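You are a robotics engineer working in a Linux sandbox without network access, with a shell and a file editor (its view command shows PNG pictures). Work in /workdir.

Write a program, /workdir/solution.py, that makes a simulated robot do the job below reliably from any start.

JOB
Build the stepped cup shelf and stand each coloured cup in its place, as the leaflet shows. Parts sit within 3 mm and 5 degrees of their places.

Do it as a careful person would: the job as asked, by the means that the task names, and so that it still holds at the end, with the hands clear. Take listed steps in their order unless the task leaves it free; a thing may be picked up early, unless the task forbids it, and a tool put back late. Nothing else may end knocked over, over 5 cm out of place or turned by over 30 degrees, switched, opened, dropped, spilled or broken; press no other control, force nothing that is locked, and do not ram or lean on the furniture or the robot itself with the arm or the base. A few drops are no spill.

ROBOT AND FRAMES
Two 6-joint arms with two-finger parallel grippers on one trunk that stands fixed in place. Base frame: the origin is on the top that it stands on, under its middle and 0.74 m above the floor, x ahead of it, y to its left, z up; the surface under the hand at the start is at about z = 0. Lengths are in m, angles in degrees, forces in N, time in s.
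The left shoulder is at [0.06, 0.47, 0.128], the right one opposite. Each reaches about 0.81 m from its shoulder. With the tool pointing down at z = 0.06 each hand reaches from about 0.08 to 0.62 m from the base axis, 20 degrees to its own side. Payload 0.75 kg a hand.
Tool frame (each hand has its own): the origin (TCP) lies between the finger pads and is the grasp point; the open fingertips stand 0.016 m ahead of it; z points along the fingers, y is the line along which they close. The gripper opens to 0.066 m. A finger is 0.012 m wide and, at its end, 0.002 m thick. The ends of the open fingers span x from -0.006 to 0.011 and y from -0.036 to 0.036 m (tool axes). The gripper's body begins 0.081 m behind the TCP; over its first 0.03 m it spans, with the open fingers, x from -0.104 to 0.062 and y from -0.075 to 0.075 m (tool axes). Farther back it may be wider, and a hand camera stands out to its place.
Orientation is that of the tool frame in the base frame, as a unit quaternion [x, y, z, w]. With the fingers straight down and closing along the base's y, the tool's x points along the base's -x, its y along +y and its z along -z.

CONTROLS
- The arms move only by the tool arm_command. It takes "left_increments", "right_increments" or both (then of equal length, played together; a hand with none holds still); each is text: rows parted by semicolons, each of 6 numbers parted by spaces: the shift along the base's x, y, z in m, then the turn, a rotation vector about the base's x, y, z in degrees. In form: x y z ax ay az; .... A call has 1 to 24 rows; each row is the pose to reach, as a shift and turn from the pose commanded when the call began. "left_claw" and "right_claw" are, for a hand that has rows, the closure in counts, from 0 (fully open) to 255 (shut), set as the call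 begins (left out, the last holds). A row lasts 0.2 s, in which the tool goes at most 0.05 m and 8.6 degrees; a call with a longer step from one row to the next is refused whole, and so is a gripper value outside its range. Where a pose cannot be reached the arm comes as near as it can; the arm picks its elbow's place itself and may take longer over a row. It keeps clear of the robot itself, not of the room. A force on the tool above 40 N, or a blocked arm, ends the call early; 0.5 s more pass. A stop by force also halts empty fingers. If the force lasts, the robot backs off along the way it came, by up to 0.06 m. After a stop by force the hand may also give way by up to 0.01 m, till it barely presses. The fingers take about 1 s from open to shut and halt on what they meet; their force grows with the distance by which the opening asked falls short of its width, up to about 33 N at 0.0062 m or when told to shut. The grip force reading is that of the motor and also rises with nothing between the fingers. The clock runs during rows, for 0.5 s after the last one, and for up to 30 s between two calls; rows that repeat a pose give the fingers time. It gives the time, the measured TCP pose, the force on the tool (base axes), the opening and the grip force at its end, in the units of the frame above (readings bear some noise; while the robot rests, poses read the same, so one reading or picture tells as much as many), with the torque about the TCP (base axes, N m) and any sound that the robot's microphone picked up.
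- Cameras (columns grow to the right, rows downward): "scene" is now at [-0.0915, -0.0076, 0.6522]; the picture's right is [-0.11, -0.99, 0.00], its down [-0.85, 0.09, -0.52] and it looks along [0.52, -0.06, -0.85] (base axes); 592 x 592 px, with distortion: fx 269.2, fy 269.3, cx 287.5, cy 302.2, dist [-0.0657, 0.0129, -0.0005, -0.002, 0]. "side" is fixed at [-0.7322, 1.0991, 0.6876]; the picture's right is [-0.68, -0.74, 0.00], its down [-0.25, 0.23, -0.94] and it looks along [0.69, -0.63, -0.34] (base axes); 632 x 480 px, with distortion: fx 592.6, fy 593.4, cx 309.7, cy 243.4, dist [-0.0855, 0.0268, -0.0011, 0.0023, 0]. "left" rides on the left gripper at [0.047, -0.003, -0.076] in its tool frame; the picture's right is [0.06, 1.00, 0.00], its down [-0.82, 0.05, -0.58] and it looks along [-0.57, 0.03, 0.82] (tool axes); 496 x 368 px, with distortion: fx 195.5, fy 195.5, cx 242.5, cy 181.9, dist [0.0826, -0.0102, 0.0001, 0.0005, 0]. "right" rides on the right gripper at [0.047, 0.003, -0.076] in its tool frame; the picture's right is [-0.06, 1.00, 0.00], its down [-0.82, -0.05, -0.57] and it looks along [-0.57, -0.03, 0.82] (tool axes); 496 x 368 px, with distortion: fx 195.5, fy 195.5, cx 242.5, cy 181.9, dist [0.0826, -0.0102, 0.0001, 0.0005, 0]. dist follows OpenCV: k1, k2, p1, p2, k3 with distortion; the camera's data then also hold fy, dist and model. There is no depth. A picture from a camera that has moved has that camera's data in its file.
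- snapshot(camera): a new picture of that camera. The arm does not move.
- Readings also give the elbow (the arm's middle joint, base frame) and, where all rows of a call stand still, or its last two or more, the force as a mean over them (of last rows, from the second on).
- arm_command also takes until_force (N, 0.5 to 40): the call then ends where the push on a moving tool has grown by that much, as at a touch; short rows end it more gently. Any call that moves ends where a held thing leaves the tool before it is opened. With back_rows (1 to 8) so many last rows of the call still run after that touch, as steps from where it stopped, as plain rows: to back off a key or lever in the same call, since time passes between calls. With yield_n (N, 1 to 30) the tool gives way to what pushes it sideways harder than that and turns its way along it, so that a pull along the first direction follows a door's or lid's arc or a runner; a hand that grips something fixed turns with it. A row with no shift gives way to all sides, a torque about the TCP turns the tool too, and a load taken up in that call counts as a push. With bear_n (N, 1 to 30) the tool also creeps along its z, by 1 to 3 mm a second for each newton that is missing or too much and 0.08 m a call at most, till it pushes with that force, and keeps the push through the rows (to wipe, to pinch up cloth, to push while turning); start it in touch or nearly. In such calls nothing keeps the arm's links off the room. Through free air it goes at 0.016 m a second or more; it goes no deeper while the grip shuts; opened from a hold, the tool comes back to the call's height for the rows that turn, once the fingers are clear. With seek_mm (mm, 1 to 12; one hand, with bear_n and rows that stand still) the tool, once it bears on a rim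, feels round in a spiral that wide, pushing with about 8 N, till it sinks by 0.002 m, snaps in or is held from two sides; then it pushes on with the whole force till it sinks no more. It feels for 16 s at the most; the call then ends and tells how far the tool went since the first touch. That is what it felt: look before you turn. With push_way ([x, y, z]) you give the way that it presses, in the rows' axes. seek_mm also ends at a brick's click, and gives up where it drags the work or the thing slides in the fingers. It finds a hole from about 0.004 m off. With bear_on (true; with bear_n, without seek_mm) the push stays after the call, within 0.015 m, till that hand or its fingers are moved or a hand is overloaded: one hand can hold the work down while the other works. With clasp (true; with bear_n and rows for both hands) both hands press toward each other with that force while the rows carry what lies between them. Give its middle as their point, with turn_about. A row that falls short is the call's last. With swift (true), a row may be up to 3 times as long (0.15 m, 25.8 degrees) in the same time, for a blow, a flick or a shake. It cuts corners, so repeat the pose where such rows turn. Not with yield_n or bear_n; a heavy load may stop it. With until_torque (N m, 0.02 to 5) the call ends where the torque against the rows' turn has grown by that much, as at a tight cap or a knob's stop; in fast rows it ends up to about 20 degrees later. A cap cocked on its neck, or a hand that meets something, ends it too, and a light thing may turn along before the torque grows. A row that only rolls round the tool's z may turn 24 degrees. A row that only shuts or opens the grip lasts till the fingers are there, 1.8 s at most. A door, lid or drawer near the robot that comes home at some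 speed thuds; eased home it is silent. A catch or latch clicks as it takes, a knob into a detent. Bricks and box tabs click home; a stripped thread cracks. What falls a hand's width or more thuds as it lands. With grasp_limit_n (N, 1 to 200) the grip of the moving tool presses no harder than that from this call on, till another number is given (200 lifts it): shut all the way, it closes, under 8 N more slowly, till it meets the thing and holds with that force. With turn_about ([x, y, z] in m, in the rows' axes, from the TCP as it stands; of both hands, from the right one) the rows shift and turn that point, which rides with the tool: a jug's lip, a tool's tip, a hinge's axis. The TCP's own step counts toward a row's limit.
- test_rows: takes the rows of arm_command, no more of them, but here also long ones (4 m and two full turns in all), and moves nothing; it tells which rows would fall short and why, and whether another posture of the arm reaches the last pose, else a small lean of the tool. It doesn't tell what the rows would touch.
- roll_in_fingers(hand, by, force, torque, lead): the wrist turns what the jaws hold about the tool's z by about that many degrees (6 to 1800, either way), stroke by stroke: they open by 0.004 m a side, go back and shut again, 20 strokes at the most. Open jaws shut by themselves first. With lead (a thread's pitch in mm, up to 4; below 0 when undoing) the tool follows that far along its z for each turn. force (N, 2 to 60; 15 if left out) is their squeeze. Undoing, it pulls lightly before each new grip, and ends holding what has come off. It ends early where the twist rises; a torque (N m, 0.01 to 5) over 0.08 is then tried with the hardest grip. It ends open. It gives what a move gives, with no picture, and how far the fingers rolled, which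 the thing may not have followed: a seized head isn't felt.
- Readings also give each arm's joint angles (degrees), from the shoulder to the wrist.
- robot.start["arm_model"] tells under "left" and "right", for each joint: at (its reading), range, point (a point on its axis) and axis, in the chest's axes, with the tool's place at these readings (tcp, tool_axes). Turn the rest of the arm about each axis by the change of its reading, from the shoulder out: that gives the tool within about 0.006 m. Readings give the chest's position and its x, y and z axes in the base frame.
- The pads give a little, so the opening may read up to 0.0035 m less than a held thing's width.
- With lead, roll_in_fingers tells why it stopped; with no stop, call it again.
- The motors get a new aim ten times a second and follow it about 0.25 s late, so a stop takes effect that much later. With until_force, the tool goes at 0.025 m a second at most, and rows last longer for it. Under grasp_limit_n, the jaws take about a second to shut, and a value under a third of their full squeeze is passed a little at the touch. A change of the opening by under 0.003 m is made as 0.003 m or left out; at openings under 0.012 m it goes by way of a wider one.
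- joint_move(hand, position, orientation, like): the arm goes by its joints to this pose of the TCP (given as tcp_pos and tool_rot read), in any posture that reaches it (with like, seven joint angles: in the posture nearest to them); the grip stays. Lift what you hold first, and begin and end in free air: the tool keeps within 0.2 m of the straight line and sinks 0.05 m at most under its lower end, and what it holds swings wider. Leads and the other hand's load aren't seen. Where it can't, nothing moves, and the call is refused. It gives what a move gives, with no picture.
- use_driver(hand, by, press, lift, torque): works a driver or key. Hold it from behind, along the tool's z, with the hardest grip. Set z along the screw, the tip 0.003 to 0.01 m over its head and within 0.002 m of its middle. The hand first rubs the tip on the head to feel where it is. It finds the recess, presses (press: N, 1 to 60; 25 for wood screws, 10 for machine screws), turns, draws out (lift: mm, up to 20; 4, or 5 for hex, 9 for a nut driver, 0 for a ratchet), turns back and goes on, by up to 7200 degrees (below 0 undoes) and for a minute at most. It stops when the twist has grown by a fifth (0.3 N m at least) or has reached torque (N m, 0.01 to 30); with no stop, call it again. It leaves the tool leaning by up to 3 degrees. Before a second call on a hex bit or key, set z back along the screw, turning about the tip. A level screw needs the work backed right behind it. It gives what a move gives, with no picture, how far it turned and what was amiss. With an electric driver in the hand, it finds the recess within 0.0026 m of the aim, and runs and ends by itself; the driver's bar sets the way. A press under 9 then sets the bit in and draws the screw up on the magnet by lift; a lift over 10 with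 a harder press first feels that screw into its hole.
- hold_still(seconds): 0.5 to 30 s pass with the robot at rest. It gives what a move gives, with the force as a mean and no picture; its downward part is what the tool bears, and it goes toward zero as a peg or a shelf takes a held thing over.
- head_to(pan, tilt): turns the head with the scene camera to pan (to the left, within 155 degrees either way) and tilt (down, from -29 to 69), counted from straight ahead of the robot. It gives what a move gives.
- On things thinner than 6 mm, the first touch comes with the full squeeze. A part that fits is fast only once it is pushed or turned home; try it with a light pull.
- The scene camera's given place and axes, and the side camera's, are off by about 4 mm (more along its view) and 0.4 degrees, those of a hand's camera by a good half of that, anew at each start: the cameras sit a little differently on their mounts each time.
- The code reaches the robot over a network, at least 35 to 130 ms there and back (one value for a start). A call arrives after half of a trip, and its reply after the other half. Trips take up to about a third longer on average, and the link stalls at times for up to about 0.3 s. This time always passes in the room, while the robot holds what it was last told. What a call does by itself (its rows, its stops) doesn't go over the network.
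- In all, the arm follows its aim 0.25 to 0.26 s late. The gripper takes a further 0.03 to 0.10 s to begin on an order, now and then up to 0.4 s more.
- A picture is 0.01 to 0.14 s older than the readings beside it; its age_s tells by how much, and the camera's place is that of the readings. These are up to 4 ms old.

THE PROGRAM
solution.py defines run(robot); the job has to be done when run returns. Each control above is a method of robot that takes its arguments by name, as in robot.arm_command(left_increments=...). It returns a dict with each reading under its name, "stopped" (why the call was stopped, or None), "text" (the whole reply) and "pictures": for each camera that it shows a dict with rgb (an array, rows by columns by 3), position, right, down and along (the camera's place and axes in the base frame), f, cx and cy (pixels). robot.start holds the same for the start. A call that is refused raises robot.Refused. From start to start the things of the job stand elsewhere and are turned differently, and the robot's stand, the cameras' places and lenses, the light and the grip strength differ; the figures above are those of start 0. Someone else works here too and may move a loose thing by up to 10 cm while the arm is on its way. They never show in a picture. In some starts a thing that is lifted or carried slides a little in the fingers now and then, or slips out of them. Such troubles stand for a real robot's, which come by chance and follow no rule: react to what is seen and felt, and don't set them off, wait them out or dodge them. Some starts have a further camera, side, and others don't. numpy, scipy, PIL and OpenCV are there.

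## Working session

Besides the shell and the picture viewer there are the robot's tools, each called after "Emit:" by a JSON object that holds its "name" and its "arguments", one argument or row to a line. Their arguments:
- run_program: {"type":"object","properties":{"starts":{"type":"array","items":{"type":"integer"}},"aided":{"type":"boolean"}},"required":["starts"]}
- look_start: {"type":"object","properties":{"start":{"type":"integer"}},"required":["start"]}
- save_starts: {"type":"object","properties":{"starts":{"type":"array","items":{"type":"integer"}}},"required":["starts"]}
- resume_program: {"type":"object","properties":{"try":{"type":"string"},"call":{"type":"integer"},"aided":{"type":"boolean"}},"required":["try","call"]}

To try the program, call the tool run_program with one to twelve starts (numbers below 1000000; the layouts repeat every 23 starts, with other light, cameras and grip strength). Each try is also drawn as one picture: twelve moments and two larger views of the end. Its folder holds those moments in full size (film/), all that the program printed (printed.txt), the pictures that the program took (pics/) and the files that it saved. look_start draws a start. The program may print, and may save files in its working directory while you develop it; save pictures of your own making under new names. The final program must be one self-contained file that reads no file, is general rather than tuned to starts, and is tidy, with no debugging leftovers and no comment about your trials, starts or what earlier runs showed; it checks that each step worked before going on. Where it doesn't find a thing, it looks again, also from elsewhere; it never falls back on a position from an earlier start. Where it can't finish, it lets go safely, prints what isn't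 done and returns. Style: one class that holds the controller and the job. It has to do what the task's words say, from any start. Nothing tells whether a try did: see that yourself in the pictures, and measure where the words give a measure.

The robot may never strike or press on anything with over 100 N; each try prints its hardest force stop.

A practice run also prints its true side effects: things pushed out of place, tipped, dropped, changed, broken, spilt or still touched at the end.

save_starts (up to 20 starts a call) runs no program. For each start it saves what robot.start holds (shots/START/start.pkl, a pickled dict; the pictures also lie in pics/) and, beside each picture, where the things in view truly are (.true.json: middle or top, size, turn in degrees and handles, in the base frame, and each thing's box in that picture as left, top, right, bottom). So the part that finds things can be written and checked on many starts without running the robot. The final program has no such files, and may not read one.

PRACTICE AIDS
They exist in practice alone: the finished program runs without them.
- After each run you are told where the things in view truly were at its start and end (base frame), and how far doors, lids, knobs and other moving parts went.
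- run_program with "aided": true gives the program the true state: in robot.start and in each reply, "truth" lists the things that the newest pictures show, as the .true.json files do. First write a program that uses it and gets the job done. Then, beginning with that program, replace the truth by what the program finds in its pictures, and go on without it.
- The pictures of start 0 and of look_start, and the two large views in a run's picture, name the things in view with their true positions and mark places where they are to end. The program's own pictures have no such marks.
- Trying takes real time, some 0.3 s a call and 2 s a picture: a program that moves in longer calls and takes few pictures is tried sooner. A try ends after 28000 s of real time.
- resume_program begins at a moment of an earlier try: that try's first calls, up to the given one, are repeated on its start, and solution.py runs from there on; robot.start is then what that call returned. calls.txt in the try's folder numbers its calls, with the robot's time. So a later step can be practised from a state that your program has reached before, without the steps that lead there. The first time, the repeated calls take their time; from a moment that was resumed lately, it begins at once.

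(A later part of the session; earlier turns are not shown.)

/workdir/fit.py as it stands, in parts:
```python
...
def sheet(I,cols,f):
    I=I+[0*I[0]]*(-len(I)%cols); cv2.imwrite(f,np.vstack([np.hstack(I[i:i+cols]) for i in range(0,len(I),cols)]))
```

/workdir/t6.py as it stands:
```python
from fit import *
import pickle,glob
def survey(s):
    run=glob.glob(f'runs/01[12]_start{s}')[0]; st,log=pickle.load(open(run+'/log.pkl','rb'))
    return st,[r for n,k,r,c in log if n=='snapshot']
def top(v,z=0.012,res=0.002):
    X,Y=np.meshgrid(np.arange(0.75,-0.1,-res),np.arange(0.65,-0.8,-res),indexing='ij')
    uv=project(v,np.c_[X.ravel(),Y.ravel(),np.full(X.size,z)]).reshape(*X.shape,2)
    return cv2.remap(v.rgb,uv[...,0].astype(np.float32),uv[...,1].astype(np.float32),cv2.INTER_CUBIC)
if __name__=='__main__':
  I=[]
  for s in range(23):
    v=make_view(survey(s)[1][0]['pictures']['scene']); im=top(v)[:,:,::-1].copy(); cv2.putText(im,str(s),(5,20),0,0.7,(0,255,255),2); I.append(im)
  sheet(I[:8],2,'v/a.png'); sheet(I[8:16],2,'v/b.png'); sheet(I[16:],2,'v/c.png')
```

View /workdir/v/a.png

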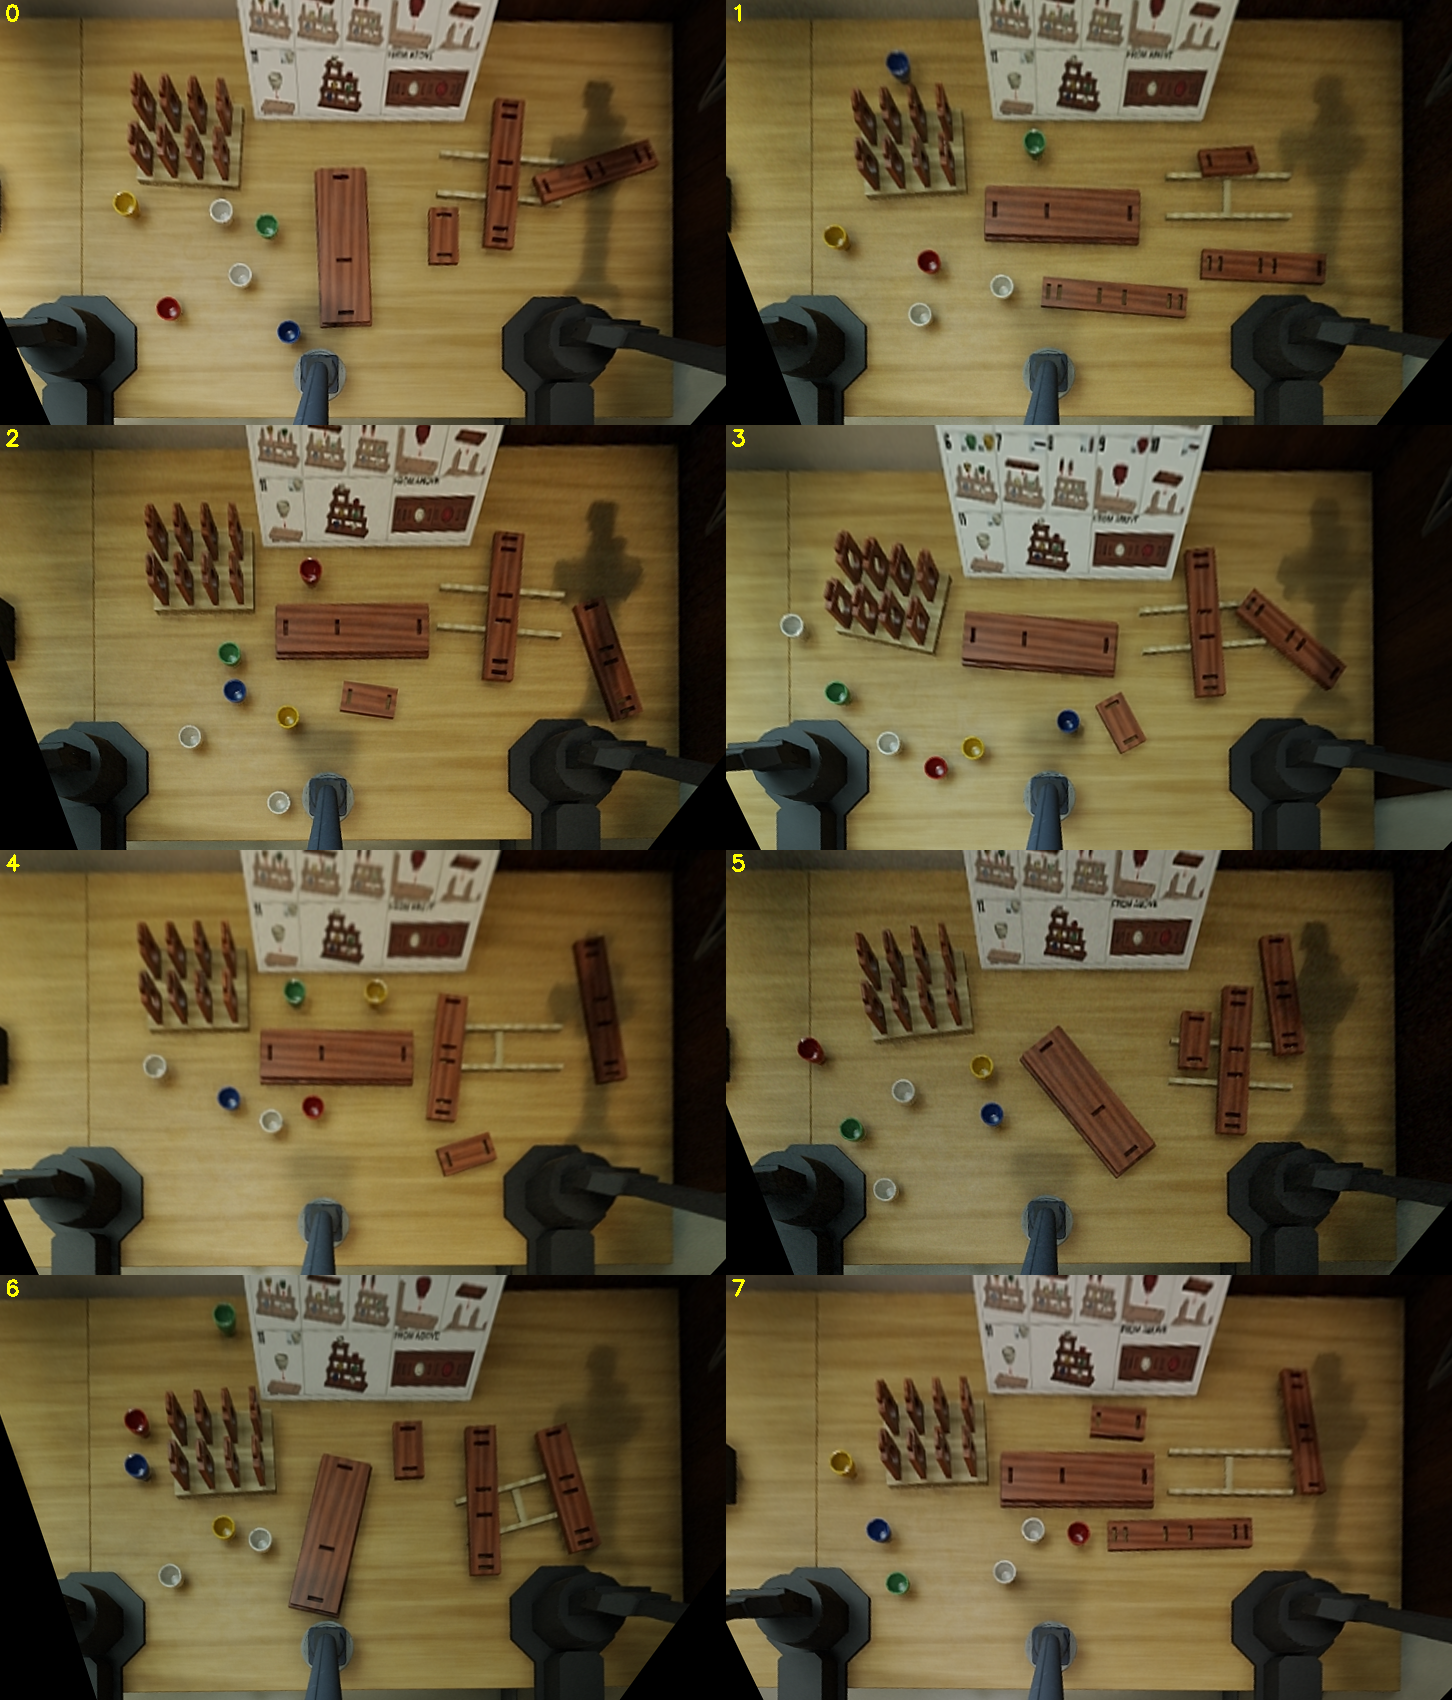

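View /workdir/v/b.png

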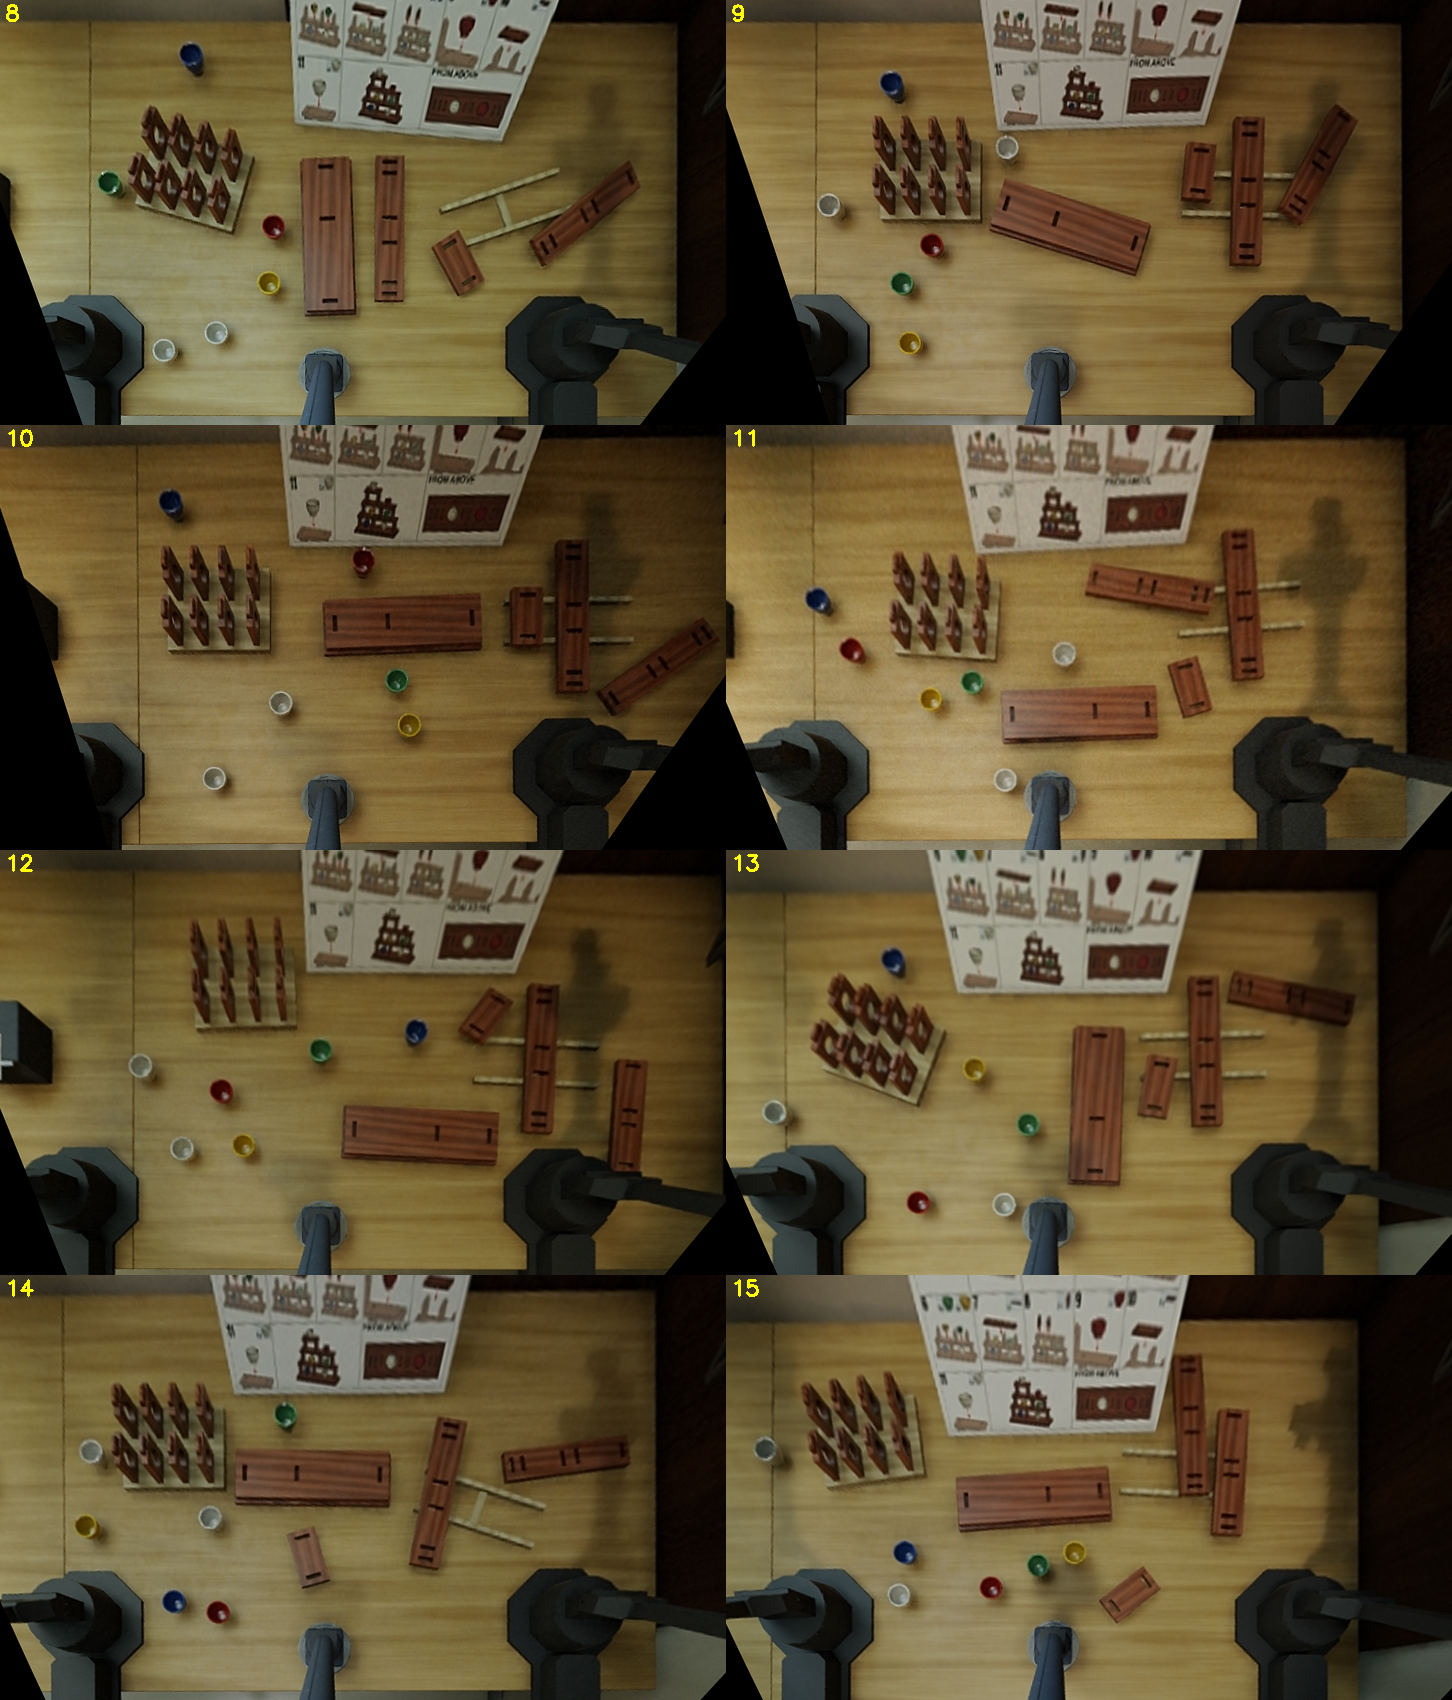

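View /workdir/v/c.png

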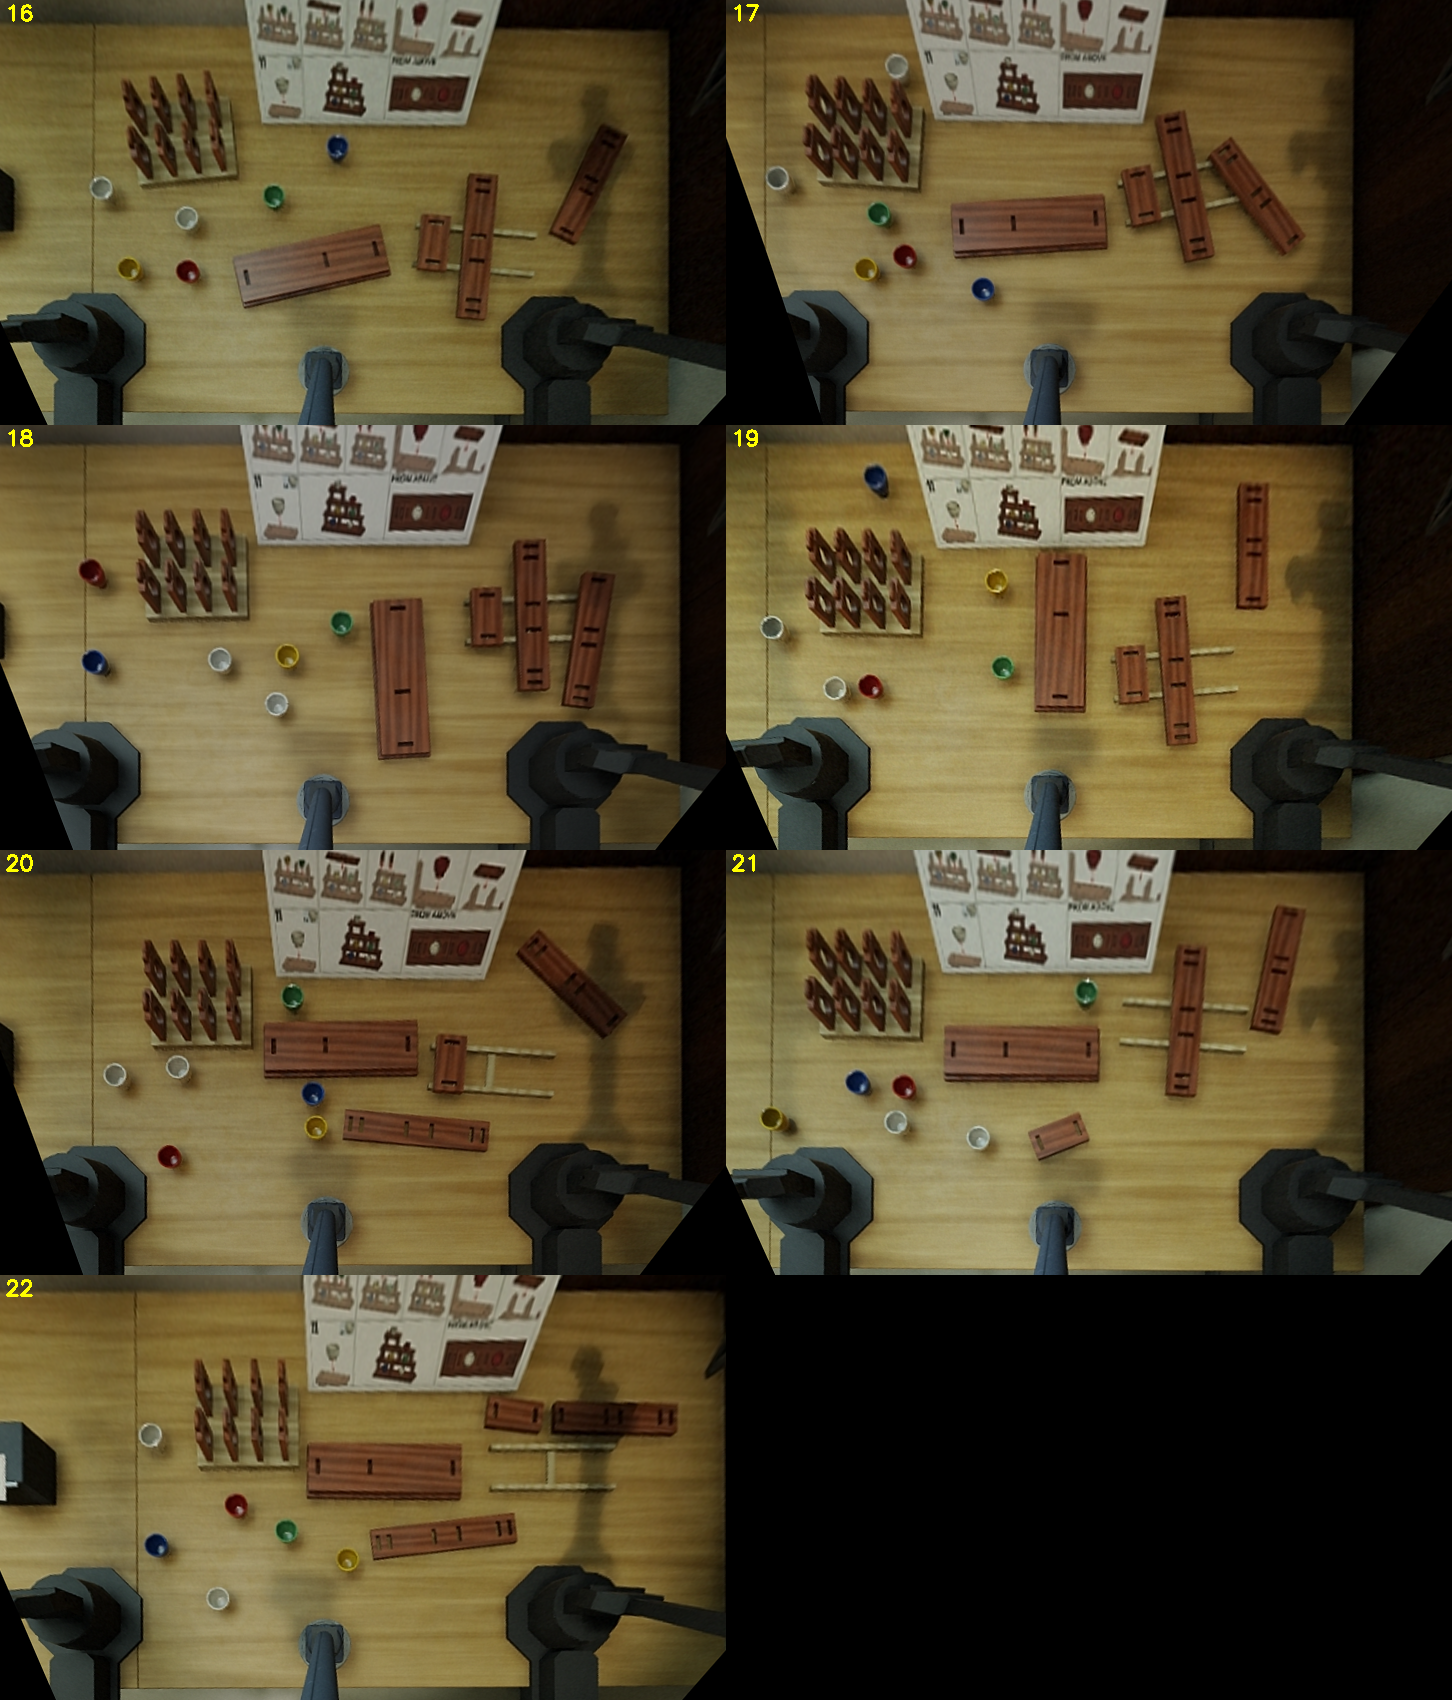

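```bash
cd /workdir
cat > t7.py <<'EOF'
from t6 import *
I=[]
for s in (0,3,8,13):
  for k,h in ((1,'left'),(3,'right')):
    p=survey(s)[1][k]['pictures'][h]; im=(255*(p['rgb']/255.)**0.6).astype(np.uint8)[:,:,::-1]
    if s==0 and k==1: print({a:b for a,b in p.items() if a!='rgb'}, survey(s)[1][k].keys())
    I.append(cv2.resize(im[170:300,110:380],None,fx=3,fy=3,interpolation=cv2.INTER_CUBIC))
sheet(I,2,'v/a.png')
EOF
python t7.py
```

```text
{'position': array([0.3124, 0.3065, 0.3235]), 'right': array([0.1099, 0.9939, 0.0011]), 'down': array([ 0.8158, -0.0909,  0.571 ]), 'along': array([ 0.5678, -0.0619, -0.8209]), 'f': 195.5, 'cx': 242.5, 'cy': 181.9, 'fy': 195.5, 'dist': array([ 0.0826, -0.0102,  0.0001,  0.0005,  0.    ]), 'model': 'radial', 'age_s': 0.017} dict_keys(['stopped', 'text', 'taken', 'truth', 'pictures'])
```

View /workdir/v/a.png

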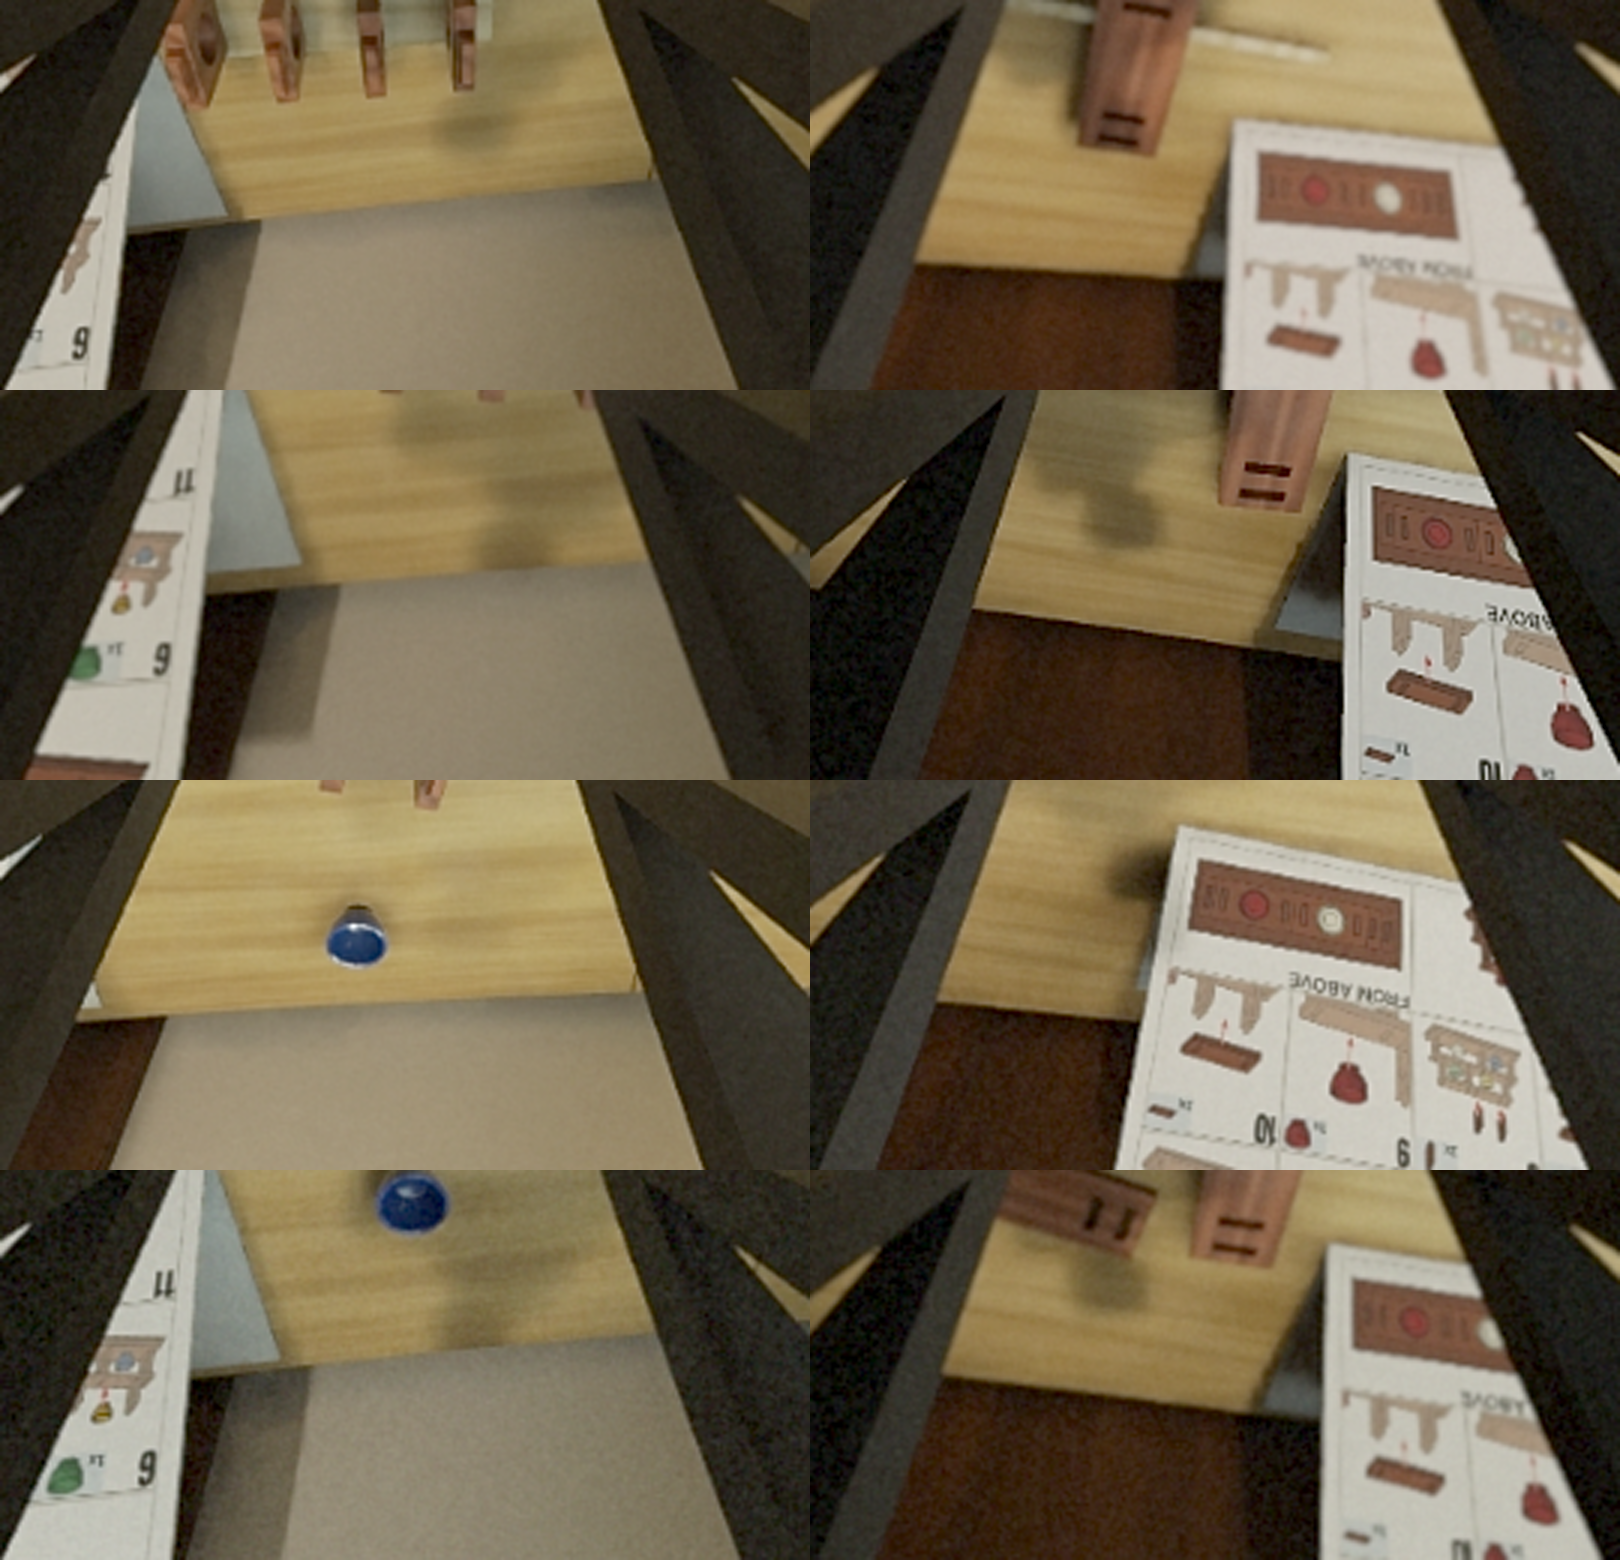

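```bash
cd /workdir; cat > t7.py <<'EOF'
from t6 import *
I=[]
for s in (0,8):
  for k,h in ((2,'left'),(3,'right')):
    p=survey(s)[1][k]['pictures'][h]; im=(255*(p['rgb']/255.)**0.6).astype(np.uint8)[:,:,::-1]
    I.append(cv2.resize(im[110:260,60:430],None,fx=2,fy=2,interpolation=cv2.INTER_CUBIC))
sheet(I,2,'v/a.png')
EOF
python t7.py
```

```text
(no output)
```

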